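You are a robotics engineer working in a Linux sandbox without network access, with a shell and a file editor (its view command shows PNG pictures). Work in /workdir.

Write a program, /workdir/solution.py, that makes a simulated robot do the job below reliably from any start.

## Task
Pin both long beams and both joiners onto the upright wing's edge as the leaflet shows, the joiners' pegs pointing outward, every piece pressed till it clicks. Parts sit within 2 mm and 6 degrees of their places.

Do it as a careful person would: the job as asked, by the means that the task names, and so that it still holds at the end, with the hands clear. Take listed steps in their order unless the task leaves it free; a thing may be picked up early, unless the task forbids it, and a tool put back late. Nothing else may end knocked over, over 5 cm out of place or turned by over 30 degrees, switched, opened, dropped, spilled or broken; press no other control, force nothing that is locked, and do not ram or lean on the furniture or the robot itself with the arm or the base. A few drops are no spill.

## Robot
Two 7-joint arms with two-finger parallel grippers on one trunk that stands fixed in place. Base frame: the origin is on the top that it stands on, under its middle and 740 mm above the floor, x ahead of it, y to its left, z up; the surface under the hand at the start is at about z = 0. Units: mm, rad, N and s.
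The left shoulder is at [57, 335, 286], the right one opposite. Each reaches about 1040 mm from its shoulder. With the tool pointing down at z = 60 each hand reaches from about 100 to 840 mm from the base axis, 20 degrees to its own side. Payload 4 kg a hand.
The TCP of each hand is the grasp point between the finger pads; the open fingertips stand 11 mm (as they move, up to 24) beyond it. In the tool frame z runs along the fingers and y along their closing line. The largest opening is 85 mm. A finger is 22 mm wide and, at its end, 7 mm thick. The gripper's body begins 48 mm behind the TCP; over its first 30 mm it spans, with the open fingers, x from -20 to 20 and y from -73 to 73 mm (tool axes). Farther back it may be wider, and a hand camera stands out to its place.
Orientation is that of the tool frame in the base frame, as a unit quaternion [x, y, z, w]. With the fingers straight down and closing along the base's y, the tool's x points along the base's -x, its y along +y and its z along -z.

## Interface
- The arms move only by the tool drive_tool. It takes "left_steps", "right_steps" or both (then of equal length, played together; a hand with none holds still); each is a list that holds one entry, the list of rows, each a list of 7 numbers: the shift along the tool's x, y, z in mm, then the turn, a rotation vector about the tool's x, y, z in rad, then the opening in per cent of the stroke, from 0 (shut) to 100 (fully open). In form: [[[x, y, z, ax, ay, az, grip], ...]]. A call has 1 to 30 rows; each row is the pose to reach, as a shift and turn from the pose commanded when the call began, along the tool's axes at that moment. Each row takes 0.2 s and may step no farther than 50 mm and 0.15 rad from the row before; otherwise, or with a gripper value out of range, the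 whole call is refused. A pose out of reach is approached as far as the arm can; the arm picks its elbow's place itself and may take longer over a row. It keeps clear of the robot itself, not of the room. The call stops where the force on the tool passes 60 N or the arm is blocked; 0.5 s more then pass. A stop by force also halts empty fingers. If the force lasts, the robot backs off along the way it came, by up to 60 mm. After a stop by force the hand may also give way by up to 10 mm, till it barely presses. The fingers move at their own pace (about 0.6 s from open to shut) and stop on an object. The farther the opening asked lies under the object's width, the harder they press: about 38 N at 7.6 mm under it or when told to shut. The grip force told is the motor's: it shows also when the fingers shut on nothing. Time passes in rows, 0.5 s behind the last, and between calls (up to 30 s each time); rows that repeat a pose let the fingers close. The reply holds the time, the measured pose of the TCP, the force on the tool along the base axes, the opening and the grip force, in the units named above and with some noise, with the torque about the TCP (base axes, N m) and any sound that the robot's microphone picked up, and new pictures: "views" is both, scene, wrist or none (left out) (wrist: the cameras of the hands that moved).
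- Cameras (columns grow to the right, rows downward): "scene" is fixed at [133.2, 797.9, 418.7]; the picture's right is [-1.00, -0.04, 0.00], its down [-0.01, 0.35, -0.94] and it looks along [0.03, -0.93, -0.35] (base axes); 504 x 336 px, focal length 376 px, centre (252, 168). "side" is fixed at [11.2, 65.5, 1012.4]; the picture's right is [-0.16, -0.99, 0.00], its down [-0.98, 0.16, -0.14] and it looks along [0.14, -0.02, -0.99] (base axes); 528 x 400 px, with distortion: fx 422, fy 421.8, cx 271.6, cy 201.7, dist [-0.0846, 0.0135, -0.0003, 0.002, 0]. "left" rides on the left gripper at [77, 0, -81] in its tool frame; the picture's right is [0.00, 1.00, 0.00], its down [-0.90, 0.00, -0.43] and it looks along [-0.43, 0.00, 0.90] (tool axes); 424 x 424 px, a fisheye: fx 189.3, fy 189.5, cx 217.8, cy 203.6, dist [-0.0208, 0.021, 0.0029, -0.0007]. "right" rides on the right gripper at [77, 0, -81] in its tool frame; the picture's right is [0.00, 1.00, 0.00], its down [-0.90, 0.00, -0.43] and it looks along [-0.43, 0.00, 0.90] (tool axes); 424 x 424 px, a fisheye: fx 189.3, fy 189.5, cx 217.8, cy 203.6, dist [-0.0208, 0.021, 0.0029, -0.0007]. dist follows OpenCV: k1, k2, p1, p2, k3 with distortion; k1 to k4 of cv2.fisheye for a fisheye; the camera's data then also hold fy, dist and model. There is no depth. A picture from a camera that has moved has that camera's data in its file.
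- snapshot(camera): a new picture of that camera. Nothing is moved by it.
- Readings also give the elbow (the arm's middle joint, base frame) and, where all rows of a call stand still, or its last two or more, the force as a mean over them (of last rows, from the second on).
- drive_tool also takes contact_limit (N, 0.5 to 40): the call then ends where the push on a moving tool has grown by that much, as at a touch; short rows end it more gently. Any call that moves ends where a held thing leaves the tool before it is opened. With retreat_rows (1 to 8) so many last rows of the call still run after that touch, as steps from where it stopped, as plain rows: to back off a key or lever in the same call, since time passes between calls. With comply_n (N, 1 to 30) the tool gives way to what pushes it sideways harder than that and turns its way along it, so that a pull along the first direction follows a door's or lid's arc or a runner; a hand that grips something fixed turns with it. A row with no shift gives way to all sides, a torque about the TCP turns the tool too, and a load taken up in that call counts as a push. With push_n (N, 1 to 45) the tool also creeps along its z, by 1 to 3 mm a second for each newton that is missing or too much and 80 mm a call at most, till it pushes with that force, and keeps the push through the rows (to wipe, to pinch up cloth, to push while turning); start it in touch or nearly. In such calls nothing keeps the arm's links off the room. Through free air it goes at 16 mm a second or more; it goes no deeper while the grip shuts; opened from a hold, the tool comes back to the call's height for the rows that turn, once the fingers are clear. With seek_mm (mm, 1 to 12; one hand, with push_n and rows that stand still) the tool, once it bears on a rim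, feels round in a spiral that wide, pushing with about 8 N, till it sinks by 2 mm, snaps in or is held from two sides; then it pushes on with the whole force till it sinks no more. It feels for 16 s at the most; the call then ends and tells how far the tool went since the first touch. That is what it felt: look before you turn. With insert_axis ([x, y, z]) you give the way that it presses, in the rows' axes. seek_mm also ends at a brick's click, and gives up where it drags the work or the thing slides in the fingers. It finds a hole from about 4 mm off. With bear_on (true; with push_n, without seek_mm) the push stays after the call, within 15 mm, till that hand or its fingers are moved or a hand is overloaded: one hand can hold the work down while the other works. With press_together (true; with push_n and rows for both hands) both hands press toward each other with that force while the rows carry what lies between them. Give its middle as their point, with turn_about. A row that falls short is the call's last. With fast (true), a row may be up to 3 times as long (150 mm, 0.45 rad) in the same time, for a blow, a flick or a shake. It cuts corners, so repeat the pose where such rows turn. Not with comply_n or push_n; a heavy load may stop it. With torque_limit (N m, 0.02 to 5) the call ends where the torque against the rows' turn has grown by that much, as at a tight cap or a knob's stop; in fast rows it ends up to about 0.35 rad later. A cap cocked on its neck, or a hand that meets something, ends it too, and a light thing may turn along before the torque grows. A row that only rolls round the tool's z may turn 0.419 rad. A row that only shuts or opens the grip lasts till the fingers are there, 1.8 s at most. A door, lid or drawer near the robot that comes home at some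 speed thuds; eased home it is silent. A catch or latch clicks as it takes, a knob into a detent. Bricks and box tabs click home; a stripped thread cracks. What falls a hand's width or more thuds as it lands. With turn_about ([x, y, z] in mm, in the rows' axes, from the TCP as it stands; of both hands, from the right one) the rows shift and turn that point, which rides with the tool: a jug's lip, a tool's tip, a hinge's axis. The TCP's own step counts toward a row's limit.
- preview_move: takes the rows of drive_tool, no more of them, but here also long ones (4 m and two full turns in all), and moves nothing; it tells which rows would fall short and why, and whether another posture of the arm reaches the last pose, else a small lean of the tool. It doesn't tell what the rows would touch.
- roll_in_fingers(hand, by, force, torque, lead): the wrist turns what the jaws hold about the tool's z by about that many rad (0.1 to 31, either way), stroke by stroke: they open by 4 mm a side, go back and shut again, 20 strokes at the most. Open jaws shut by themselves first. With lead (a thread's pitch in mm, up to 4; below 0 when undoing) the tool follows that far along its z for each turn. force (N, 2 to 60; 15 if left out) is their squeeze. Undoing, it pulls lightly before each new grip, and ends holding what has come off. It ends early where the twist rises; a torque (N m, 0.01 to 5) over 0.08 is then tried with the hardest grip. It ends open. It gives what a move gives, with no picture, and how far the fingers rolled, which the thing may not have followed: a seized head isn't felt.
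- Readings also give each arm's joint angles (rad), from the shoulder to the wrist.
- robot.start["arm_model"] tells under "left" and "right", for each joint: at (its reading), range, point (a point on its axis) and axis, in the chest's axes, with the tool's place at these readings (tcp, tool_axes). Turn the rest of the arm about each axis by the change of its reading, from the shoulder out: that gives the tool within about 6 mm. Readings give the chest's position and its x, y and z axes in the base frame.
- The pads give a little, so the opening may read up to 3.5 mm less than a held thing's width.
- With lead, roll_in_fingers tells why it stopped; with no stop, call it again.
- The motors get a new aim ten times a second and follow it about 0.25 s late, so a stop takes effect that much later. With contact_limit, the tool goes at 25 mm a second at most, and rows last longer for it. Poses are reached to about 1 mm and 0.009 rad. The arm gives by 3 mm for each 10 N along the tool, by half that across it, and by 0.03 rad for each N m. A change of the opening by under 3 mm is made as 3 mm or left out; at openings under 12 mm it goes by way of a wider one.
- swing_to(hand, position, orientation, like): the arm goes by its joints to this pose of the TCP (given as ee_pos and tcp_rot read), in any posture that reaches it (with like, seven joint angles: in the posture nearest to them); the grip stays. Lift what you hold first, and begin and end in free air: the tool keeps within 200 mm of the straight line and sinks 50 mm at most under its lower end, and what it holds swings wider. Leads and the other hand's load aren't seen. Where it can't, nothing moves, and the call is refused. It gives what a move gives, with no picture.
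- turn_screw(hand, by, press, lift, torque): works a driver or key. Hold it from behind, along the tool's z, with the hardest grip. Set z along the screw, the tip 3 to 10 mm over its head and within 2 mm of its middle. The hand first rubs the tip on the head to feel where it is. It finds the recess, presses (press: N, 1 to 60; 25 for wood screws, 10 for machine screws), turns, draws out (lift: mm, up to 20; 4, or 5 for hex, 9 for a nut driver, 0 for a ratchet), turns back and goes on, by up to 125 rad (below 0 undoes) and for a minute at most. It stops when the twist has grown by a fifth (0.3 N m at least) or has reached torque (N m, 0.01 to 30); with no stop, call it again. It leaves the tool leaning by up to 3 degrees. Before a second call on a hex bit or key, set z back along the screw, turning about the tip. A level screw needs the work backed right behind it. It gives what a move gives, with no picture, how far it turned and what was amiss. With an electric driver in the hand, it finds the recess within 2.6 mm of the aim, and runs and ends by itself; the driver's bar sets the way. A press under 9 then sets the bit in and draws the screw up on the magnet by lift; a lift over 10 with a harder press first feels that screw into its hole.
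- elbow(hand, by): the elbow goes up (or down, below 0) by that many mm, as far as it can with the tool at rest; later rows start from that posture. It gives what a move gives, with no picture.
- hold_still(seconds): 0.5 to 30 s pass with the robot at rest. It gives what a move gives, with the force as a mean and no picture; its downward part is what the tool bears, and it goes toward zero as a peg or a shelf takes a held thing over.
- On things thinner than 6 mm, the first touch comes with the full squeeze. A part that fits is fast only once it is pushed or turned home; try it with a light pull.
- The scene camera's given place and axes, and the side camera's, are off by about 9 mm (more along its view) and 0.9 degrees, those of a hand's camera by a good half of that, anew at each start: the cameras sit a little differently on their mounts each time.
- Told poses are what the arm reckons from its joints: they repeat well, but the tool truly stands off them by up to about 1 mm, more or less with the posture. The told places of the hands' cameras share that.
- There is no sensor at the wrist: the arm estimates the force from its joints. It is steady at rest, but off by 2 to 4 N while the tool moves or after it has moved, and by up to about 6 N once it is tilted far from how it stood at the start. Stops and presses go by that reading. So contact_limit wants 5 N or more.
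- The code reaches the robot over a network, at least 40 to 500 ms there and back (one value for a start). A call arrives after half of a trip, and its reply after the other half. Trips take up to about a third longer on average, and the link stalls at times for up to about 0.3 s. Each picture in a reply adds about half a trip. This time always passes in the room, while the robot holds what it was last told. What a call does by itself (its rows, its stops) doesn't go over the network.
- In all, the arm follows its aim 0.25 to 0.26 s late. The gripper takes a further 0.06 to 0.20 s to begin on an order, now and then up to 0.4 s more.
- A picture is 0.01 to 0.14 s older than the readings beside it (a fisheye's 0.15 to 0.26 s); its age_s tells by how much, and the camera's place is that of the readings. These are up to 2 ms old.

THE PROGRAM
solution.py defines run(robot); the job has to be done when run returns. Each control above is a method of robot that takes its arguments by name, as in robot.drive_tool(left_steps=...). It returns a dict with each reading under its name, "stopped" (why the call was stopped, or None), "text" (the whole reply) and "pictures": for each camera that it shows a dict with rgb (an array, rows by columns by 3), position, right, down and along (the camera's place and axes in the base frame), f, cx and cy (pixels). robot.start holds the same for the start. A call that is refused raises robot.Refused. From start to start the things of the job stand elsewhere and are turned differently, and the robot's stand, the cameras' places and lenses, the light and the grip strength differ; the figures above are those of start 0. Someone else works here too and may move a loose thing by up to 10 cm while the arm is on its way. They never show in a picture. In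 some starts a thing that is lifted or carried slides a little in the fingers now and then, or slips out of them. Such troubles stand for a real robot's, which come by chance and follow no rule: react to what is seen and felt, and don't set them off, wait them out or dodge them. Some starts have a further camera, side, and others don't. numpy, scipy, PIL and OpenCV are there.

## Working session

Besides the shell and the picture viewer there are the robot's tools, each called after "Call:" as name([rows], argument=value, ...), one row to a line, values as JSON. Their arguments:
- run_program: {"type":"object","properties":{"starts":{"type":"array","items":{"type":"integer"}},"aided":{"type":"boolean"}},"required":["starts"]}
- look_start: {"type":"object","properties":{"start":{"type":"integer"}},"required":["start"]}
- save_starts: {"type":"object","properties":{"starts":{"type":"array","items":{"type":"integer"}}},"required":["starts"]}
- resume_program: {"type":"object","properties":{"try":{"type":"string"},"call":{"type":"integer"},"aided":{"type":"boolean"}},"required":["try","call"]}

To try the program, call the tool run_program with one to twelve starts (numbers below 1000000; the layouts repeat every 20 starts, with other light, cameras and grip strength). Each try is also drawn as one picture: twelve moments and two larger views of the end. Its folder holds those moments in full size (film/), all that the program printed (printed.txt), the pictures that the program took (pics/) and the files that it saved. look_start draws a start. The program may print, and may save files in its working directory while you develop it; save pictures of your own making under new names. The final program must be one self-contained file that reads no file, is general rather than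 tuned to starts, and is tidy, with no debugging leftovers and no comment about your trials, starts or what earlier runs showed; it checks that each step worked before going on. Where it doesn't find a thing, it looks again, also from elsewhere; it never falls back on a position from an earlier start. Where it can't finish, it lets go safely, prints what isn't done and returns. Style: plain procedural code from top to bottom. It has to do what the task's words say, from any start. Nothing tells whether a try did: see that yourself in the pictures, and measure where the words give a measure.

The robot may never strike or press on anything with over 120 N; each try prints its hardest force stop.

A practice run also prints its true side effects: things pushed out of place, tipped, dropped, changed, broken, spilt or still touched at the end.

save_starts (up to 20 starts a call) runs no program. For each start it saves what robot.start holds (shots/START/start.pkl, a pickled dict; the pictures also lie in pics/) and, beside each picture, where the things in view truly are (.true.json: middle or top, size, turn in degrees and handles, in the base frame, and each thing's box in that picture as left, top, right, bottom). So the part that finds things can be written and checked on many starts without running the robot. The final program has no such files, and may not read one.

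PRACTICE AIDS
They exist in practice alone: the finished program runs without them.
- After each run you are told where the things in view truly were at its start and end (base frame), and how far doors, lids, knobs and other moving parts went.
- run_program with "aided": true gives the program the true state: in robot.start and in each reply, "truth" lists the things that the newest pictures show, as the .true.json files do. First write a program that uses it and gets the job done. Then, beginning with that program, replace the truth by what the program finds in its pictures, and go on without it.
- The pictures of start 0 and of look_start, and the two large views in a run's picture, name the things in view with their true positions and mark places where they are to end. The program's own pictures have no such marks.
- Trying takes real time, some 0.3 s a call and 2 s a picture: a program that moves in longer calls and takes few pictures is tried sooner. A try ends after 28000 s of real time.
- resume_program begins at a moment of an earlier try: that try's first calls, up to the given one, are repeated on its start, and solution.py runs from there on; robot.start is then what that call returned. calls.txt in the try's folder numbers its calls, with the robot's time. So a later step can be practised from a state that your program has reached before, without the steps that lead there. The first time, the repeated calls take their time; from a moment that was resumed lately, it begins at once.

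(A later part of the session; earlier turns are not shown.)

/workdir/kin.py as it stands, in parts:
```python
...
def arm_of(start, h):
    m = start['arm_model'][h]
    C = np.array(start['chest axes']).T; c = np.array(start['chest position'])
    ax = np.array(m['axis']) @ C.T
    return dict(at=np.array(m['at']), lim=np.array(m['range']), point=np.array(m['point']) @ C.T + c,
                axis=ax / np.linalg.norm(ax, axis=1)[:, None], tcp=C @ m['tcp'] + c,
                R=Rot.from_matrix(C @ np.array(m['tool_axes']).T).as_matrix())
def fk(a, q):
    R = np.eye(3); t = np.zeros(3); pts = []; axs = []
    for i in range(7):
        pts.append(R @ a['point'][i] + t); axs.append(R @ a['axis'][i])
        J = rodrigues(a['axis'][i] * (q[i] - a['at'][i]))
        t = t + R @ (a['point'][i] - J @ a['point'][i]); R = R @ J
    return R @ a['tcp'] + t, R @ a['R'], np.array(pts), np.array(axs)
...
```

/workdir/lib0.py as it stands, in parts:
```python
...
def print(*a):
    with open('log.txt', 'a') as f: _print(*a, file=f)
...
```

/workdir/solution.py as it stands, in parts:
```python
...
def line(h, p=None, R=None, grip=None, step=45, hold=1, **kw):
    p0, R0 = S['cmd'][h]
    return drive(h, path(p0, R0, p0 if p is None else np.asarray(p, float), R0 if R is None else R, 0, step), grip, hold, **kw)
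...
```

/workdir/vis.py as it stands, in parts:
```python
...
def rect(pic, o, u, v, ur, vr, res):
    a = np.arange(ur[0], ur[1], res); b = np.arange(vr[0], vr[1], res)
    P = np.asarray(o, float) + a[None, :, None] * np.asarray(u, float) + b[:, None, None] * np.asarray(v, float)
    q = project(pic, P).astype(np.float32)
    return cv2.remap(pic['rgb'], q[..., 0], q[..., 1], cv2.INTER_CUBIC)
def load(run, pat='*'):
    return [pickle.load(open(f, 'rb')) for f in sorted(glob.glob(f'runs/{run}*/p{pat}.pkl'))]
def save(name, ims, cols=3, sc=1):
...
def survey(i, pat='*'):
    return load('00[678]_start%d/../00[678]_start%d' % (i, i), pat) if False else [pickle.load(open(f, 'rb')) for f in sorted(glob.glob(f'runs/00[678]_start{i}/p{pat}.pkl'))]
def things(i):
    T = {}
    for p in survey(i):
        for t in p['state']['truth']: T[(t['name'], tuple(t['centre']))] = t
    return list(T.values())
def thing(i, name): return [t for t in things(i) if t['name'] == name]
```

Call:
resume_program(try="010_start9", call=45, aided=true)

```text
start 9: the program ran to its end; ended at 113 s after 24 calls; force stops 0; side effects: none; picture: runs/013_start9/film.png
truly, at the start (base frame, mm): long pin middle [289.0, 287.0, 3.0], turned 52.0 degrees; long pin middle [203.0, 274.0, 3.0], turned 146.0 degrees; short pin middle [222.0, 219.0, 8.0], turned -110.0 degrees; short pin middle [245.0, 89.0, 3.0], turned 133.0 degrees; short pin middle [273.0, 241.0, 8.0], turned 138.0 degrees; long beam middle [277.0, -310.0, 16.0], turned -90.0 degrees; long beam middle [317.0, -310.0, 16.0], turned -90.0 degrees; joiner middle [240.0, -276.0, 16.0], turned -90.0 degrees; wing leaflet middle [515.0, -104.0, 133.0], turned -101.0 degrees; upright wing middle [250.0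, -60.0, 58.0], turned -90.0 degrees; slotted holder middle [250.0, -60.0, 19.0], turned -90.0 degrees; pin tray middle [270.0, 180.0, 10.0], turned -90.0 degrees; beam tray middle [280.0, -310.0, 7.0], turned -90.0 degrees
truly, at the end (base frame, mm): long pin middle [250.0, 12.0, 106.0], turned 164.0 degrees; long pin middle [203.0, 274.0, 3.0], turned 146.0 degrees; short pin middle [222.0, 219.0, 8.0], turned -110.0 degrees; short pin middle [273.0, 241.0, 8.0], turned 138.0 degrees; long beam middle [277.0, -310.0, 16.0], turned -90.0 degrees; long beam middle [317.0, -310.0, 16.0], turned -90.0 degrees; joiner middle [240.0, -276.0, 16.0], turned -90.0 degrees; joiner middle [240.0, -346.0, 16.0], turned -90.0 degrees; upright wing middle [250.0, -60.0, 58.0], turned -90.0 degrees; slotted holder middle [250.0, -60.0, 19.0], turned -90.0 degrees; pin tray middle [270.0, 180.0, 10.0], turned -90.0 degrees; wing leaflet middle [515.0, -104.0, 133.0], turned -101.0 degrees; beam tray middle [280.0, -310.0, 7.0], turned -90.0 degrees
```

```bash
cd /workdir && cut -c1-300 $(ls -d runs/* | tail -1)/log.txt
```

```text
d l 81 [250.1, 11.9, 143.5] e [0.1 0.2 0.4] F [-1.0, -0.3, 0.2] w 4.9 
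d l 92 [248.2, 13.7, 139.5] e [-1.8  2.  -3.6] F [0.9, -0.3, 0.8] w 4.9 the left tool went since the first touch: [-2.3, 1.7, -0.8]|stopped in row 4 (left hand): it sank and bears again, or is held from two sides; the commanded pose is now th
   TRUTH [('long pin', [248.0, 12.0, 112.0], 164.0, 3, [100.0, 124.0])]
d l 94 [248.3, 13.6, 139.0] e [ 0.1 -0.1  0.5] F [0.5, 0.1, 2.1] w 4.9 
   TRUTH [('long pin', [248.0, 12.0, 112.0], 164.0, 3, [100.0, 124.0])]
d l 96 [248.3, 13.7, 138.7] e [0.1 0.  1.2] F [0.1, 0.5, 3.8] w 4.9 
   TRUTH [('long pin', [248.0, 12.0, 111.0], 164.0, 3, [99.0, 123.0])]
d l 98 [248.3, 13.7, 138.5] e [0.1 0.  2. ] F [0.3, 0.5, 4.6] w 4.9 
   TRUTH [('long pin', [248.0, 12.0, 111.0], 164.0, 3, [99.0, 123.0])]
d l 100 [248.2, 13.6, 137.4] e [ 0.  -0.1  1.9] F [0.1, 0.3, 5.4] w 4.9 
   TRUTH [('long pin', [249.0, 12.0, 110.0], 164.0, 3, [98.0, 122.0])]
d l 102 [248.2, 13.6, 136.9] e [ 0.  -0.1  2.4] F [0.2, 0.4, 7.2] w 4.9 
   TRUTH [('long pin', [249.0, 12.0, 110.0], 164.0, 3, [98.0, 122.0])]
d l 103 [248.0, 13.7, 136.2] e [-0.2  0.   2.7] F [0.3, -0.3, 8.6] w 4.9 
   TRUTH [('long pin', [248.0, 12.0, 109.0], 164.0, 3, [97.0, 121.0])]
d l 105 [248.1, 13.5, 135.9] e [-0.1 -0.2  3.4] F [0.1, 1.0, 9.6] w 4.9 
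   TRUTH [('long pin', [249.0, 12.0, 109.0], 164.0, 3, [97.0, 121.0])]
d l 107 [247.9, 13.5, 132.7] e [-0.3 -0.2  1.2] F [-0.4, -0.7, 5.9] w 4.9 heard: snap
   TRUTH [('long pin', [248.0, 12.0, 105.0], 164.0, 3, [93.0, 118.0])]
d l 110 [247.7, 13.5, 132.7] e [-0.5 -0.2  1.2] F [-0.7, 0.1, 0.4] w 20.9 
   TRUTH [('long pin', [250.0, 12.0, 106.0], 164.0, 1, [94.0, 118.0])]
d l 112 [249.6, 12.2, 161.7] e [-0.7 -0.4 -0.3] F [-0.6, 0.6, -0.7] w 20.9 
   TRUTH [('long pin', [250.0, 12.0, 106.0], 164.0, 1, [94.0, 118.0])]
```

```bash
cd /workdir && cat > t2.py <<'E'
from vis import *
i=3
t=thing(i,'pin tray')[0]; a=np.radians(t['yaw']); u=np.array([np.cos(a),np.sin(a),0]); v=np.array([-u[1],u[0],0])
P=survey(i,'*pins')
print([np.round(p['position']) for p in P])
ims=[]
for k,z in ((2,19),(2,9),(3,19),(3,9)):
    im=rect(P[k],[*t['centre'][:2],z],u,-v,(-100,100),(-70,70),0.25).copy()
    for g in range(-100,100,10): im[:8,int((g+100)*4)]=(255,0,0)
    for g in range(-70,70,10): im[int((g+70)*4),:8]=(255,0,0)
    im[280,::4]=(255,0,0); im[::4,400]=(255,0,0)
    ims.append(im)
save('tmp/a.png',ims,2)
E
python t2.py
```

```text
[array([254., 160., 231.]), array([213., 129., 152.]), array([274., 130., 151.]), array([274., 210., 152.]), array([213., 210., 152.]), array([164., 209., 151.]), array([164., 130., 151.])]
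```

View /workdir/tmp/a.png

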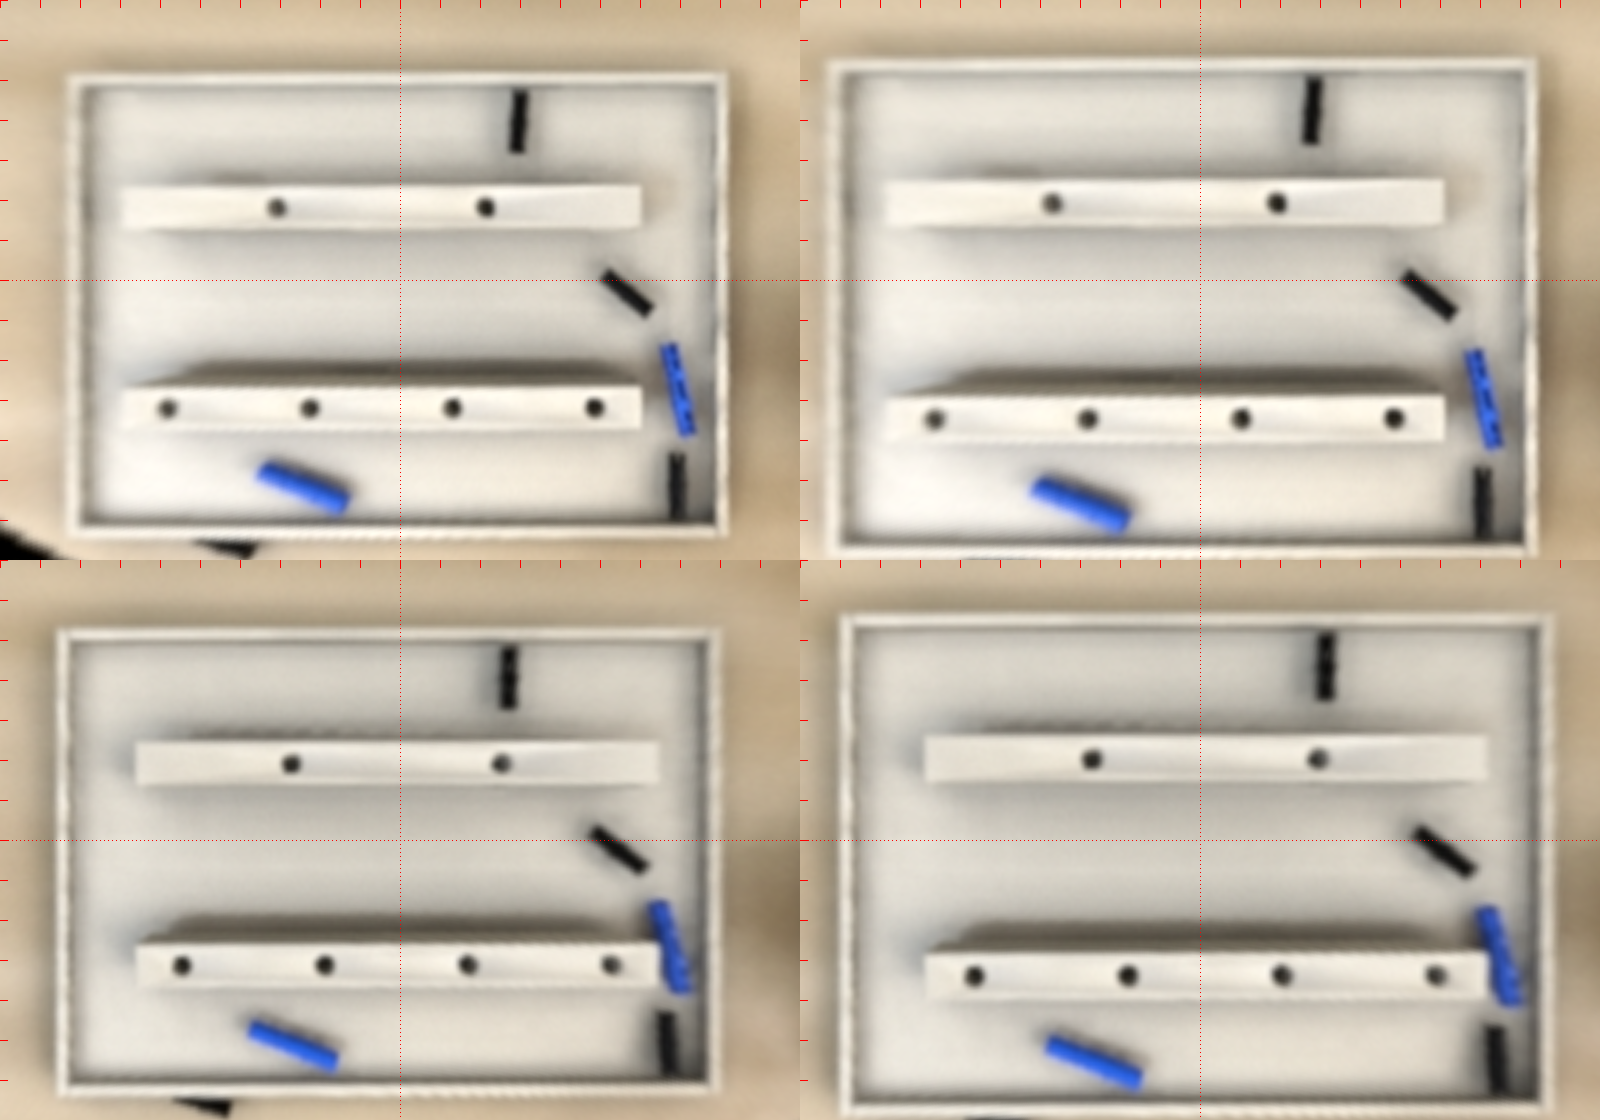

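```bash
cd /workdir && cat > t2.py <<'E'
from vis import *
ims=[]
for i in range(20):
    t=thing(i,'pin tray')[0]; a=np.radians(t['yaw']); u=np.array([np.cos(a),np.sin(a)]); v=np.array([-u[1],u[0]]); c=np.array(t['centre'][:2])
    s=1.3; im=np.full((int(220*s),int(300*s),3),255,np.uint8)
    f=lambda x,y:(int(round((x+150)*s*8)),int(round((110-y)*s*8)))
    cv2.rectangle(im,f(-85,-60),f(85,60),(150,150,150),-1,8,3); cv2.rectangle(im,f(-82,-57),f(82,57),(240,240,240),-1,8,3)
    for y in(-24,24): cv2.rectangle(im,f(-62,y-5.2),f(62,y+5.2),(90,150,90),-1,8,3)
    h=thing(i,'slotted holder')[0]; hc=np.array(h['centre'][:2])
    q=[hc+[sx*38,sy*116]-c for sx,sy in((1,1),(1,-1),(-1,-1),(-1,1))]
    cv2.fillPoly(im,[np.array([f(p@u,p@v) for p in q])],(250,190,120),8,3)
    seen=[]
    for p in things(i):
        if not p['name'].endswith('pin'): continue
        pc=np.array(p['centre'][:2])
        if any(np.linalg.norm(pc-q)<4 for q in seen): continue
        seen.append(pc)
        b=np.radians(p['yaw']-90); d=np.array([np.cos(b),np.sin(b)])*p['size'][2]/2*np.sin(np.radians(p['tilt']))
        e0=pc-d-c; e1=pc+d-c; n=np.array([-d[1],d[0]])/np.linalg.norm(d)*2.6
        cv2.fillPoly(im,[np.array([f(e@u,e@v) for e in(e0-n,e0+n,e1+n,e1-n)])],(0,0,255) if p['size'][2]>20 else (0,0,0),cv2.LINE_AA,3)
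        if p['size'][2]>20: cv2.circle(im,f(e0@u,e0@v),14,(255,0,0),-1,8,3)
        if p['centre'][2] not in (3,8) or abs(p['tilt']-90)>7: cv2.putText(im,'%d/%d'%(p['centre'][2],p['tilt']),tuple(np.array(f(e1@u,e1@v))//8+4),0,0.4,(255,0,0))
    cv2.putText(im,'%d (%d) n=%d'%(i,t['yaw'],len(seen)),(5,15),0,0.5,(0,0,0)); im[-1]=0; im[:,-1]=0
    ims.append(im)
save('tmp/a.png',ims,4)
E
python t2.py
```

```text
(no output)
```

View /workdir/tmp/a.png

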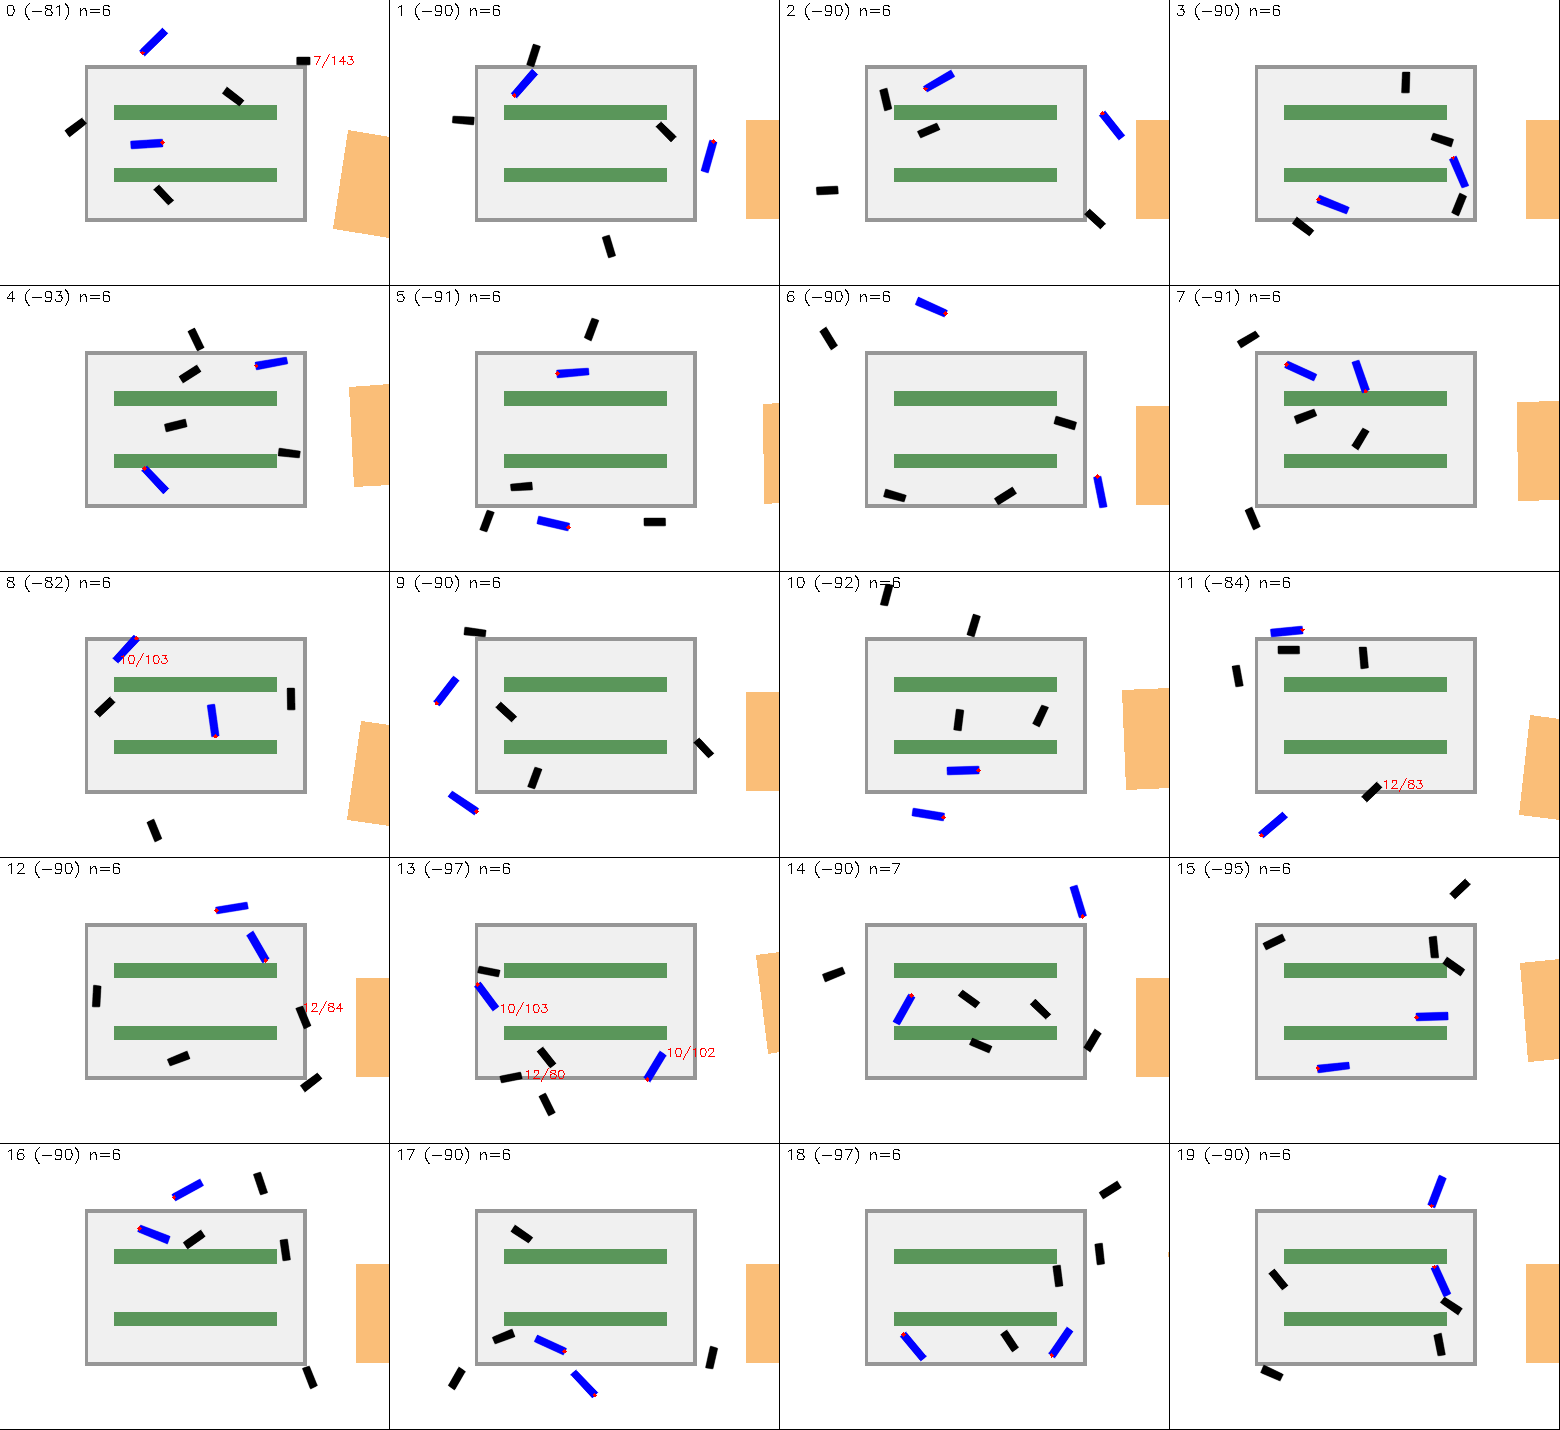

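```bash
cd /workdir && cat > t2.py <<'E'
from vis import *
for i in range(20):
    l=thing(i,'wing leaflet')[0]; a=np.radians(l['yaw']); u=np.array([np.cos(a),np.sin(a)]); v=np.array([-u[1],u[0]]); c=np.array(l['centre'][:2])
    e0=c-v*96.5-u*210; e1=c-v*96.5+u*210
    ds=[];rs=[]
    for p in things(i):
        if p['name'].endswith('pin'):
            q=np.array(p['centre'][:2]); t=np.clip((q-e0)@u,0,420); ds.append(np.linalg.norm(q-e0-t*u)); rs.append(np.linalg.norm(q-[60,-330]))
    b=[np.array(p['centre'][:2]) for p in things(i) if p['name'] in('long beam','joiner')]
    db=[np.linalg.norm(q-e0-np.clip((q-e0)@u,0,420)*u) for q in b]
    print(i,'wing',thing(i,'upright wing')[0]['centre'][:2],'leaf',np.round(e0),np.round(e1),'pin-leaf %.0f'%min(ds),'reachR %.0f'%max(rs),'beam-leaf %.0f'%min(db),'reachL %.0f'%max(np.linalg.norm(q-[60,330]) for q in b),'minR %.0f'%min(np.linalg.norm(q-[60,-330]) for q in b), thing(i,'beam tray')[0]['yaw'])
ims=[p['rgb'] for p in load('010','*_ho')]
save('tmp/a.png',[ims[0][100:330,0:260],ims[1][0:260,100:360]],2,3)
E
python t2.py
```

```text
0 wing [200.0, -10.0] leaf [442. 110.] [ 341. -297.] pin-leaf 161 reachR 661 beam-leaf 80 reachL 639 minR 134 -90.0
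1 wing [200.0, -10.0] leaf [336. 205.] [ 459. -197.] pin-leaf 81 reachR 678 beam-leaf 208 reachL 645 minR 129 -96.0
2 wing [200.0, -60.0] leaf [341. 159.] [ 392. -258.] pin-leaf 88 reachR 636 beam-leaf 135 reachL 688 minR 131 -90.0
3 wing [250.0, -60.0] leaf [380. 173.] [ 503. -229.] pin-leaf 67 reachR 577 beam-leaf 204 reachL 694 minR 177 -93.0
4 wing [250.0, 90.0] leaf [426. 231.] [ 506. -182.] pin-leaf 121 reachR 708 beam-leaf 183 reachL 556 minR 224 -90.0
5 wing [200.0, -60.0] leaf [423. 148.] [ 438. -272.] pin-leaf 131 reachR 607 beam-leaf 189 reachL 710 minR 128 -99.0
6 wing [250.0, 40.0] leaf [436. 192.] [ 465. -227.] pin-leaf 142 reachR 775 beam-leaf 147 reachL 603 minR 199 -90.0
7 wing [200.0, 40.0] leaf [402. 240.] [ 438. -179.] pin-leaf 146 reachR 729 beam-leaf 174 reachL 590 minR 155 -90.0
8 wing [250.0, 40.0] leaf [405. 372.] [420. -48.] pin-leaf 88 reachR 721 beam-leaf 192 reachL 603 minR 199 -90.0
9 wing [250.0, -60.0] leaf [460. 121.] [ 380. -292.] pin-leaf 192 reachR 658 beam-leaf 66 reachL 700 minR 181 -90.0
10 wing [200.0, 40.0] leaf [333. 267.] [ 456. -135.] pin-leaf 41 reachR 713 beam-leaf 204 reachL 590 minR 155 -90.0
11 wing [200.0, -110.0] leaf [441. 122.] [ 332. -284.] pin-leaf 170 reachR 593 beam-leaf 100 reachL 738 minR 130 -90.0
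12 wing [250.0, -60.0] leaf [462. 133.] [ 433. -286.] pin-leaf 122 reachR 624 beam-leaf 127 reachL 725 minR 180 -106.0
13 wing [250.0, -60.0] leaf [407.  12.] [ 443. -407.] pin-leaf 234 reachR 639 beam-leaf 117 reachL 700 minR 181 -90.0
14 wing [250.0, -60.0] leaf [415. 146.] [ 430. -274.] pin-leaf 70 reachR 661 beam-leaf 118 reachL 700 minR 181 -90.0
15 wing [250.0, 40.0] leaf [453. 165.] [ 431. -255.] pin-leaf 109 reachR 722 beam-leaf 117 reachL 603 minR 199 -90.0
16 wing [200.0, -10.0] leaf [332.  63.] [ 398. -352.] pin-leaf 121 reachR 625 beam-leaf 115 reachL 639 minR 134 -90.0
17 wing [250.0, -10.0] leaf [370. 276.] [ 493. -126.] pin-leaf 59 reachR 674 beam-leaf 237 reachL 666 minR 177 -97.0
18 wing [200.0, -110.0] leaf [333.   6.] [ 427. -403.] pin-leaf 57 reachR 555 beam-leaf 146 reachL 738 minR 130 -90.0
19 wing [250.0, -60.0] leaf [407. 153.] [ 487. -260.] pin-leaf 67 reachR 616 beam-leaf 179 reachL 700 minR 181 -90.0
```

View /workdir/tmp/a.png

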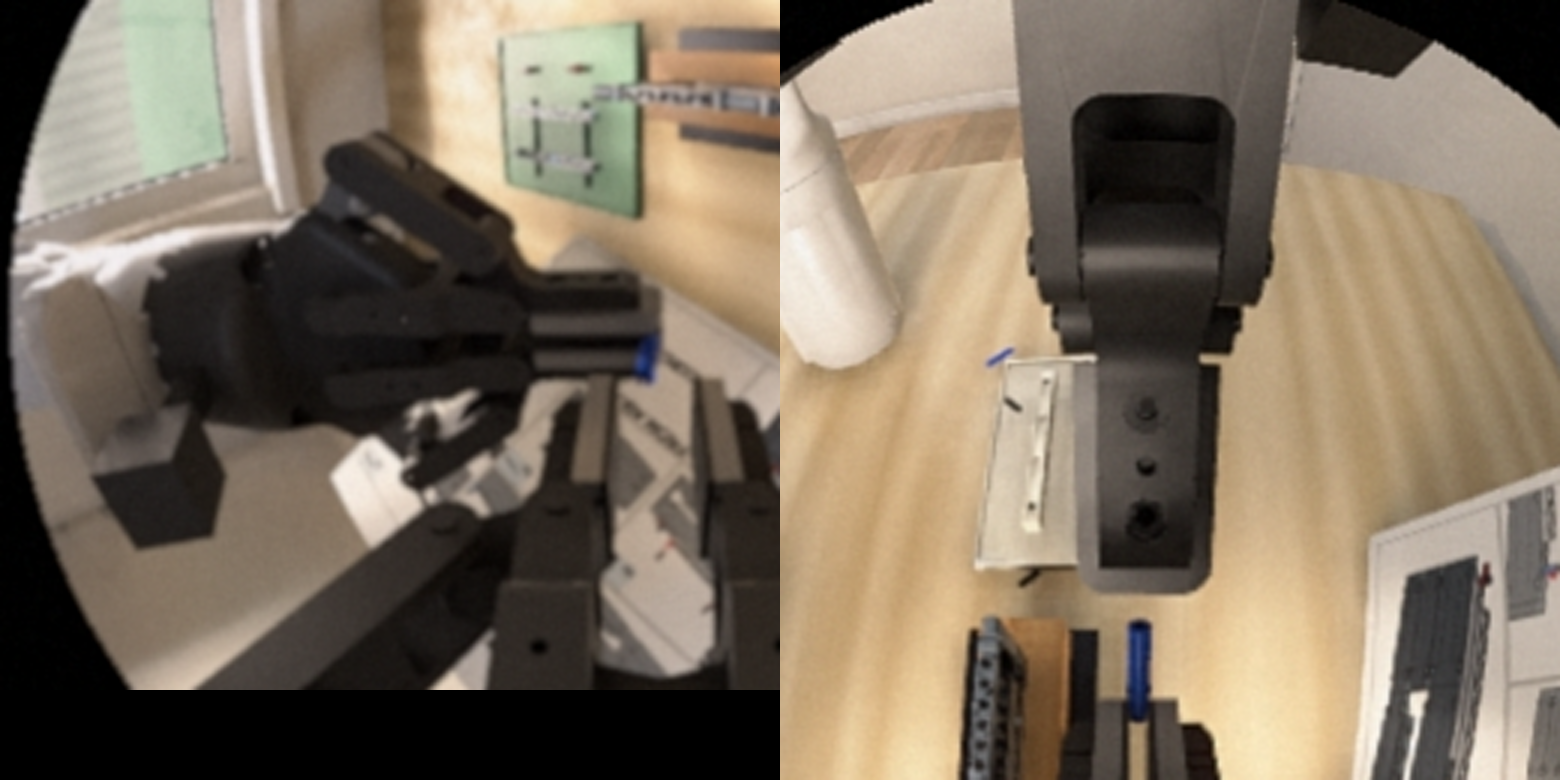

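```bash
cd /workdir && cat > t2.py <<'E'
import pickle,numpy as np
from kin import *
np.set_printoptions(suppress=True,precision=2,linewidth=200)
for i in range(20):
    s=pickle.load(open(f'shots/{i}/start.pkl','rb'))
    print(i,*[f"{np.round(s[h+'_ee_pos']).astype(int)} {np.round(s[h+'_joint angles'],1)}" for h in('left','right')], list(s['pictures']).count('side'))
for h in('left','right'):
    a=arm_of(s,h); sg=1 if h=='left' else -1
    for q in ([-0.8*sg,0.1,0,1.6,0,1.44,0],[-0.8,0.1,0,1.6,0,1.44,0]):
        p,R,_,_=fk(a,np.array(q)); print(h,q,p,R[:,0],R[:,2])
E
python t2.py
```

```text
0 [397 232 342] [-0.5  0.2 -0.9  1.6  0.1  1.4  2.7] [372 -60 319] [ 0.6  0.3 -0.2  1.5  0.1  1.4  2.4] 1
1 [428 166 364] [ 0.1  0.2 -0.4  1.4  0.1  1.5  2.6] [ 421 -185  350] [-0.2  0.3 -0.8  1.5  0.2  1.5  2.6] 1
2 [430 163 296] [-0.2  0.4 -0.9  1.6  0.3  1.3  2.4] [ 432 -157  290] [-0.1  0.4 -0.8  1.6  0.3  1.3  2.5] 1
3 [358 115 370] [ 0.3  0.2 -0.4  1.5  0.1  1.5  2.4] [ 493 -229  317] [-0.4  0.5 -1.1  1.4  0.5  1.5  2.5] 1
4 [393 488 373] [ 0.   0.1  0.5  1.5 -0.1  1.5 -2.6] [376  -6 378] [ 0.8  0.3 -0.   1.2  0.   1.6  2.3] 1
5 [432 156 291] [-0.1  0.4 -0.7  1.6  0.2  1.3  2.5] [ 488 -240  304] [-0.5  0.5 -1.1  1.5  0.5  1.4  2.5] 1
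6 [426 337 322] [-1.   0.6 -1.6  1.6  0.6  1.5  2.5] [368 -77 381] [ 0.7  0.2 -0.   1.4  0.   1.5  2.5] 1
7 [404 447 398] [ 0.6  0.2  1.2  1.5 -0.2  1.6 -2.6] [460  16 363] [ 0.7  0.5 -0.   1.   0.   1.6  2.4] 1
8 [440 320 352] [-0.9  0.6 -1.6  1.5  0.6  1.6  2.5] [373 -51 393] [ 0.7  0.3 -0.1  1.3  0.   1.6  2.4] 1
9 [498 218 299] [-0.3  0.5 -1.   1.4  0.4  1.4  2.5] [ 358 -114  362] [ 0.3  0.2 -0.4  1.5  0.1  1.5  2.5] 1
10 [472 351 347] [ 0.8  0.4  1.2  1.5 -0.4  1.5 -2.7] [372 -53 396] [ 0.7  0.2  0.   1.3 -0.   1.6  2.4] 1
11 [443 123 314] [-0.   0.4 -0.8  1.4  0.3  1.4  2.4] [ 372 -271  328] [ 2.1 -0.5  1.3  1.8  0.5  1.5  2.3] 1
12 [446 108 322] [ 0.2  0.4 -0.4  1.4  0.1  1.4  2.5] [ 327 -187  395] [ 0.5 -0.  -0.   1.6 -0.   1.6  2.7] 1
13 [358 116 376] [ 0.3  0.2 -0.4  1.5  0.1  1.5  2.5] [ 499 -214  301] [-0.3  0.5 -1.   1.4  0.4  1.4  2.5] 1
14 [440 132 305] [ 0.   0.4 -0.7  1.5  0.2  1.4  2.4] [ 484 -311  307] [-0.7  0.6 -1.4  1.5  0.6  1.5  2.5] 1
15 [361 285 382] [ 2.  -0.5  1.2  1.7  0.5  1.7  2.3] [372 -58 315] [ 0.6  0.3 -0.2  1.5  0.1  1.4  2.4] 1
16 [464 284 346] [-0.7  0.5 -1.3  1.4  0.5  1.5  2.6] [ 434 -153  298] [-0.1  0.4 -0.7  1.6  0.2  1.3  2.5] 1
17 [406 216 363] [-0.2  0.2 -0.7  1.5  0.1  1.5  2.7] [ 439 -137  344] [ 0.   0.3 -0.7  1.4  0.2  1.5  2.5] 1
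18 [458 -35 377] [ 0.8  0.6  0.1  0.8 -0.1  1.7  2.4] [ 326 -324  376] [ 1.6 -0.4  1.   1.8  0.4  1.6  2.5] 1
19 [428 166 332] [-0.   0.3 -0.6  1.5  0.2  1.4  2.6] [ 421 -186  321] [-0.4  0.3 -1.   1.6  0.3  1.4  2.5] 1
left [-0.8, 0.1, 0, 1.6, 0, 1.44, 0] [307.67 583.12 354.57] [0.7  0.72 0.  ] [ 0.  0. -1.]
left [-0.8, 0.1, 0, 1.6, 0, 1.44, 0] [307.67 583.12 354.57] [0.7  0.72 0.  ] [ 0.  0. -1.]
right [0.8, 0.1, 0, 1.6, 0, 1.44, 0] [305.69 -75.03 354.44] [0.7  0.72 0.  ] [ 0.  0. -1.]
right [-0.8, 0.1, 0, 1.6, 0, 1.44, 0] [ 307.58 -583.13  354.44] [ 0.7  -0.72  0.  ] [ 0. -0. -1.]
```

```bash
cd /workdir && df -h . | tail -1; du -sh runs; ls runs/010_start9/pics | head -8; cat runs/010_start9/pics/$(ls runs/010_start9/pics | grep json | sed -n 12p) | head -c 700; echo; python - <<'E'
from vis import *
p=load('010','*_ho')[0]; print({k:v for k,v in p.items() if k not in('rgb','state','last')}); print({k:v for k,v in p['state'].items() if k!='truth'}); print(p['last'].keys())
E
```

```text
/dev/vda        252G  2.0G   80G   3% /
610M	runs
000_left.json
000_left.png
000_right.json
000_right.png
000_scene.json
000_scene.png
000_side.json
000_side.png
{"position": [232.3, 64.9, 275.9], "right": [-0.0001, 0.7095, -0.7047], "down": [0.9015, 0.305, 0.3069], "along": [0.4328, -0.6352, -0.6397], "f": 189.3, "cx": 217.8, "cy": 203.6, "fy": 189.5, "dist": [-0.0208, 0.021, 0.0029, -0.0007], "model": "fisheye", "age_s": 0.182}
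{'position': array([232.1,  79.8, 290.1]), 'right': array([-4.000e-04,  7.098e-01, -7.044e-01]), 'down': array([0.9014, 0.3052, 0.3071]), 'along': array([ 0.4329, -0.6348, -0.64  ]), 'f': 189.3, 'cx': 217.8, 'cy': 203.6, 'fy': 189.5, 'dist': array([-0.0208,  0.021 ,  0.0029, -0.0007]), 'model': 'fisheye', 'age_s': 0.185}
{'stopped': None, 'text': 'taken', 'taken': ''}
dict_keys(['stopped', 'text', 'time', 'left_ee_pos', 'left_tcp_rot', 'left_wrist_force', 'left_wrist_torque', 'left_gripper_width', 'left_gripper_force', 'left_joint angles', 'left_elbow', 'right_ee_pos', 'right_tcp_rot', 'right_wrist_force', 'right_wrist_torque', 'right_gripper_width', 'right_gripper_force', 'right_joint angles', 'right_elbow', "left joints allow a turn about the tool's z of", 'chest position', 'chest axes', 'truth'])
```

```bash
mkdir -p /workdir/src && cd /workdir && cat > src/p0.py <<'E'
"""Pins two beams and two joiners onto the upright wing's edge.

The right hand gathers the pins and passes each to the left hand, which holds it along its fingers.
The left hand sets all the parts. Everything is measured with the two hand cameras.
"""
import cv2
import numpy as np
from scipy.optimize import least_squares
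from scipy.spatial.transform import Rotation

UP = np.array([0., 0., 1.])
TIP = 24.3                  # the nearly shut fingertips stand this far beyond the TCP
HANDS = ('left', 'right')
PARK = np.array([-0.8, 0.1, 0., 1.6, 0., 1.44, 0.])     # joint angles of an arm that waits

S = {}                      # the robot, its last reply, and what has been measured so far


class Trouble(Exception):
    """A step cannot be done."""


E
cat > src/p1.py <<'E'
# ---------------------------------------------------------------- geometry and arm model

def unit(v):
    v = np.asarray(v, float)
    return v / np.linalg.norm(v)


def heading(degrees):
    return np.array([np.cos(np.radians(degrees)), np.sin(np.radians(degrees)), 0.])


def azimuth(v):
    return np.degrees(np.arctan2(v[1], v[0]))


def turn(w):
    return cv2.Rodrigues(np.asarray(w, float))[0]


def rotvec(R):
    return Rotation.from_matrix(R).as_rotvec()


def frame(z, x):
    z = unit(z)
    x = unit(x - z * (np.asarray(x) @ z))
    return np.column_stack([x, np.cross(z, x), z])


def facing(side, pitch=0., roll=0.):
    """The tool pointing down, its camera toward the azimuth `side`. A positive pitch raises the camera."""
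    return frame(-UP, heading(side)) @ turn([0, -np.radians(pitch), 0]) @ turn([np.radians(roll), 0, 0])


def arm_model(start, hand):
    m = start['arm_model'][hand]
    C, c = np.array(start['chest axes']).T, np.array(start['chest position'])
    return dict(at=np.array(m['at']), limit=np.array(m['range']), point=np.array(m['point']) @ C.T + c,
                axis=np.array([unit(C @ a) for a in m['axis']]), tcp=C @ m['tcp'] + c,
                R=Rotation.from_matrix(C @ np.array(m['tool_axes']).T).as_matrix())


def forward(hand, q):
    """The tool's pose at these joint angles, and each joint's point and axis."""
    arm = S['arm'][hand]
    R, t, points, axes = np.eye(3), np.zeros(3), [], []
    for point, axis, angle in zip(arm['point'], arm['axis'], q - arm['at']):
        points.append(R @ point + t)
        axes.append(R @ axis)
        R = R @ turn(axis * angle)
        t = points[-1] - R @ point
    return R @ arm['tcp'] + t, R @ arm['R'], np.array(points), np.array(axes)


def inverse(hand, p, R, q, free=(0, 1, 2, 3, 4, 5, 6), rounds=15):
    """The joint angles nearest to q that reach the pose, or None."""
    q, free = np.array(q, float), list(free)
    for _ in range(rounds):
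        P, Q, points, axes = forward(hand, q)
        e = np.r_[(p - P) / 300, cv2.Rodrigues(R @ Q.T)[0].ravel()]
        if e @ e < 1e-6:
            return q
        J = np.vstack([np.cross(axes, P - points).T / 300, axes.T])[:, free]
        step = J.T @ np.linalg.solve(J @ J.T + (1e-4 + 0.02 * e @ e) * np.eye(6), e)
        q[free] += step * min(1, 0.6 / np.abs(step).max())
    return None


def room(hand, q):
    """How far the joints are from their stops."""
    limit = S['arm'][hand]['limit']
    return min((q - limit[:, 0]).min(), (limit[:, 1] - q).min())


def posture(hand, p, R):
    """The joint angles that reach the pose with the elbow on top, or None."""
    shoulder = S['arm'][hand]['point'][1]
    wrist = p - 309 * R[:, 2] - shoulder
    if not 250 < np.linalg.norm(wrist) < 722:
        return None
    side = np.sign(shoulder[1])
    q = np.array([side * -np.arctan2(wrist[1], wrist[0]), 0.5, 0, 1.5, 0, 1.1, 0])
    T = forward(hand, q)[1].T @ R
    q[6] = np.arctan2(T[1, 0], T[0, 0]) * np.sign(S['arm'][hand]['axis'][6] @ S['arm'][hand]['R'][:, 2])
    q = inverse(hand, p, R, q, free=(0, 1, 3, 4, 5, 6), rounds=30)
    if q is None:
        return None
    q = (q + np.pi) % (2 * np.pi) - np.pi
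    return q if room(hand, q) > 0.04 else None


# ---------------------------------------------------------------- moving

def pose(hand):
    reply = S['reply']
    return np.array(reply[hand + '_ee_pos'], float), Rotation.from_quat(reply[hand + '_tcp_rot']).as_matrix()


def joints(hand):
    return np.array(S['reply'][hand + '_joint angles'], float)


def width(hand):
    return S['reply'][hand + '_gripper_width']


def force(hand):
    return np.array(S['reply'][hand + '_wrist_force'], float)


def heard(sound):
    return any(line.startswith('heard') and sound in line for line in S['reply']['text'].split('\n'))


def begin(robot):
    S.clear()
    S.update(robot=robot, reply=robot.start, arm={h: arm_model(robot.start, h) for h in HANDS})
    S['aim'] = {h: pose(h) for h in HANDS}
    S['grip'] = {h: min(100., width(h) / 0.85) for h in HANDS}
    S['mount'] = {h: np.zeros(6) for h in HANDS}


def path(p0, R0, p1, R1, step=45., laps=0):
    """Poses on the straight way between two poses; laps are whole extra turns about the tool's z."""
    lean = np.cross(R0[:, 2], R1[:, 2])
    lean *= np.arctan2(np.linalg.norm(lean), R0[:, 2] @ R1[:, 2]) / (np.linalg.norm(lean) + 1e-12)
    T = (turn(lean) @ R0).T @ R1
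    twist = np.arctan2(T[1, 0], T[0, 0]) + 2 * np.pi * laps
    n = int(np.ceil(max(1, np.linalg.norm(p1 - p0) / step, np.hypot(np.linalg.norm(lean), twist) / 0.135)))
    return [(p0 + (p1 - p0) * t, turn(lean * t) @ R0 @ turn(UP * twist * t)) for t in np.arange(1, n + 1) / n]


def drive(hand, poses, opening=None, rest=1, **options):
    """Plays these poses with the fingers set to `opening` mm. Tells whether nothing stopped the hand."""
    if opening is not None:
        S['grip'][hand] = min(100., opening / 0.85)
    poses = poses + poses[-1:] * rest
    while poses:
        count = len(poses) if len(poses) <= 22 else 18
        part, poses = poses[:count], poses[count:]
        p0, R0 = S['aim'][hand]
        rows = [np.r_[R0.T @ (p - p0), rotvec(R0.T @ R), S['grip'][hand]].tolist() for p, R in part]
        S['reply'] = S['robot'].drive_tool(**{hand + '_steps': [rows]}, **options)
        S['aim'][hand] = part[-1]
        if S['reply']['stopped'] or 'short' in S['reply']['text']:
            S['aim'][hand] = pose(hand)
            return False
    return True


def retake_aim(hand):
    """In free air the tool stands where it was sent: corrects the reckoning of the commanded pose."""
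    (p0, R0), (p, R) = S['aim'][hand], pose(hand)
    share = 1. if np.linalg.norm(p - p0) > 1.5 else 0.25
    S['aim'][hand] = p0 + share * (p - p0), turn(share * rotvec(R @ R0.T)) @ R0


def move(hand, p=None, R=None, opening=None, step=45., rest=1, **options):
    """A straight move."""
    p0, R0 = S['aim'][hand]
    p, R = p0 if p is None else np.asarray(p, float), R0 if R is None else R
    return drive(hand, path(p0, R0, p, R, step), opening, rest, **options)


def shift(hand, by, **options):
    return move(hand, S['aim'][hand][0] + by, **options)


def set_fingers(hand, opening):
    return move(hand, opening=opening, rest=3)


def swing(hand, q, splits=2):
    """Goes to these joint angles, in parts if the robot finds no way at once."""
    p, R = forward(hand, q)[:2]
    try:
        S['reply'] = S['robot'].swing_to(hand=hand, position=p.tolist(), like=q.tolist(),
                                         orientation=Rotation.from_matrix(R).as_quat().tolist())
    except S['robot'].Refused:
        return splits > 0 and swing(hand, (joints(hand) + q) / 2, splits - 1) and swing(hand, q, splits - 1)
    S['aim'][hand] = pose(hand)
    return not S['reply']['stopped']


def least_room(hand, poses):
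    """The least room that the joints keep while the tool follows these poses."""
    q, least = joints(hand), np.inf
    for p, R in poses:
        q = inverse(hand, p, R, q)
        if q is None:
            return -9.
        least = min(least, room(hand, q))
    return least


def travel(hand, p, R, opening=None):
    """Goes through free air, with the wrist turning the way that its joint allows. Tells whether it arrived."""
    p = np.asarray(p, float)
    for attempt in range(3):
        ways = []
        for laps in (0, 1, -1):
            poses = path(*S['aim'][hand], p, R, laps=laps)
            ways.append((least_room(hand, poses) - 0.001 * abs(laps), poses))
            if ways[-1][0] > 0.08:
                break
        arrived = drive(hand, max(ways, key=lambda way: way[0])[1], opening)
        retake_aim(hand)
        here, there = pose(hand)
        if np.linalg.norm(here - p) < 1.5 and np.linalg.norm(rotvec(there @ R.T)) < 0.02:
            return True
        if not arrived and here[2] > 150:
            level_elbow(hand, 0.)
    return False


def level_elbow(hand, beyond=0.5):
    """Brings an elbow that has drifted aside back on top. Only for a hand well up in free air."""
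    q = posture(hand, *S['aim'][hand])
    if q is not None and np.abs(q - joints(hand)).max() > beyond:
        swing(hand, q, 0)


def park(hand):
    return travel(hand, *forward(hand, PARK)[:2])


E
cat > src/dev.py <<'E'


import pickle as _pk, builtins as _bi, traceback as _tb
def dbg(*a):
    with open('log.txt', 'a') as f: _bi.print(*a, file=f)
def print(*a):
    dbg('##', *a); _bi.print(*a)
class _Proxy:
    def __init__(s, r): s._r = r; s.start = r.start; s.Refused = r.Refused; s.rec = []; s.n = 0
    def __getattr__(s, name):
        def call(**kw):
            try: rep = getattr(s._r, name)(**kw)
            except s._r.Refused as e:
                s.rec.append((name, kw, str(e))); dbg(len(s.rec), name, 'REFUSED', str(e)[:200]); raise
            s.rec.append((name, kw, rep))
            if name == 'snapshot': dbg(len(s.rec), 'snap', kw['camera']); return rep
            if name == 'preview_move': return rep
            h = kw.get('hand') or ('left' if 'left_steps' in kw else 'right')
            tx = [l for l in rep['text'].split('\n') if not l.startswith(('left_', 'right_', 'chest', 'time', 'left joints', 'right joints'))]
            rows = kw.get(h + '_steps', [[]])[0]
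            opt = {k: v for k, v in kw.items() if k in ('push_n', 'seek_mm', 'contact_limit', 'comply_n')}
            dbg(len(s.rec), name[:2] + h[0].upper(), '%.0f' % rep['time'], len(rows), rep[h + '_ee_pos'], 'F', rep[h + '_wrist_force'], 'w', rep[h + '_gripper_width'],
                'q', np.round(rep[h + '_joint angles'], 1).tolist() if len(rows) > 6 or name != 'drive_tool' else '', opt or '', '|'.join(t[:140] for t in tx))
            return rep
        return call
_run = run
def run(robot):
    p = _Proxy(robot)
    try: _run(p)
    except Exception:
        dbg(_tb.format_exc()); raise
    finally: _pk.dump((dict(robot.start), p.rec), open('rec.pkl', 'wb'))
E
cat > ex8.py <<'E'
CAM = np.array([77., 0, -81])
def snap(h): return S['robot'].snapshot(camera=h)['pictures'][h]
def run(robot):
    begin(robot)
    for h in HANDS:
        move(h, pose(h)[0] * [1, 1, 0] + [0, 0, 400])
    for h in HANDS:
        swing(h, PARK)
    W = np.array([t for t in robot.start['truth'] if t['name'] == 'upright wing'][0]['centre']) * [1, 1, 0]
    for h, sg in (('right', -1), ('left', 1)):
        C = np.array([240, W[1], 270.]); a0 = -60 * sg
        for az, pi, ro, d in ((0,0,0,(0,0,0)), (0,0,0,(0,40,0)), (0,0,0,(-30,0,30)), (0,25,0,(0,0,0)), (0,-20,0,(0,0,0)), (0,0,20,(0,0,0)), (0,0,-20,(0,0,0)), (90,0,0,(0,0,0)), (-90,0,0,(0,0,0)), (-90,20,0,(0,0,0))):
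            R = facing(a0 + az, pi, ro)
            travel(h, C + d - R @ CAM, R); snap(h)
        for az in (-90, 90):
            R = facing(az)
            travel(h, W + [0, 0, 170], R, 85)
            for y in (48, -40):
                travel(h, W + [0, y, 181] - R @ CAM, R); snap(h)
            shift(h, UP * 80)
        shift(h, UP * 80)
        park(h)
E
cat src/p0.py src/p1.py ex8.py src/dev.py > solution.py
cat > t2.py <<'E'
exec(open('src/p0.py').read()+open('src/p1.py').read())
import pickle,time
s=pickle.load(open('shots/3/start.pkl','rb'))
class R_: start=s
begin(R_)
np.set_printoptions(suppress=True,precision=2)
for h in HANDS:
    print(pose(h)[0],forward(h,joints(h))[0])
    for az in range(-180,180,60):
        t=time.time(); print(h,az,posture(h,np.array([250,0,150.]),facing(az)),round(time.time()-t,4))
print(facing(0,25)@[77,0,-81],facing(0,0)@[77,0,-81])
E
python t2.py
```

```text
[358.3 115.  370.4] [358.22 114.59 370.93]
left -180 [ 1.05  0.38  0.    1.96 -0.    0.81  2.1 ] 0.0105
left -120 [ 1.05  0.38  0.    1.96 -0.    0.81  1.05] 0.0008
left -60 [ 1.04  0.38  0.    1.96 -0.    0.81  0.  ] 0.0008
left 0 [ 1.04  0.38  0.    1.96 -0.    0.81 -1.04] 0.0007
left 60 [ 1.04  0.38  0.    1.96 -0.    0.81 -2.09] 0.0007
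left 120 None 0.0008
[ 493.2 -228.9  317.3] [ 492.8  -228.49  317.51]
right -180 [1.04 0.38 0.   1.96 0.   0.8  2.1 ] 0.0008
right -120 None 0.0008
right -60 [ 1.04  0.38  0.    1.96  0.    0.81 -2.09] 0.0007
right 0 [ 1.04  0.38  0.    1.96  0.    0.81 -1.05] 0.0009
right 60 [1.04 0.38 0.   1.96 0.   0.81 0.  ] 0.0007
right 120 [1.04 0.38 0.   1.96 0.   0.8  1.05] 0.0007
[104.02   0.    40.87] [77.  0. 81.]
```

```bash
cd /workdir && sed -i 's/turn(\[0, -np.radians(pitch), 0\])/turn([0, np.radians(pitch), 0])/' src/p1.py && cat src/p0.py src/p1.py ex8.py src/dev.py > solution.py
```

```text
(no output)
```

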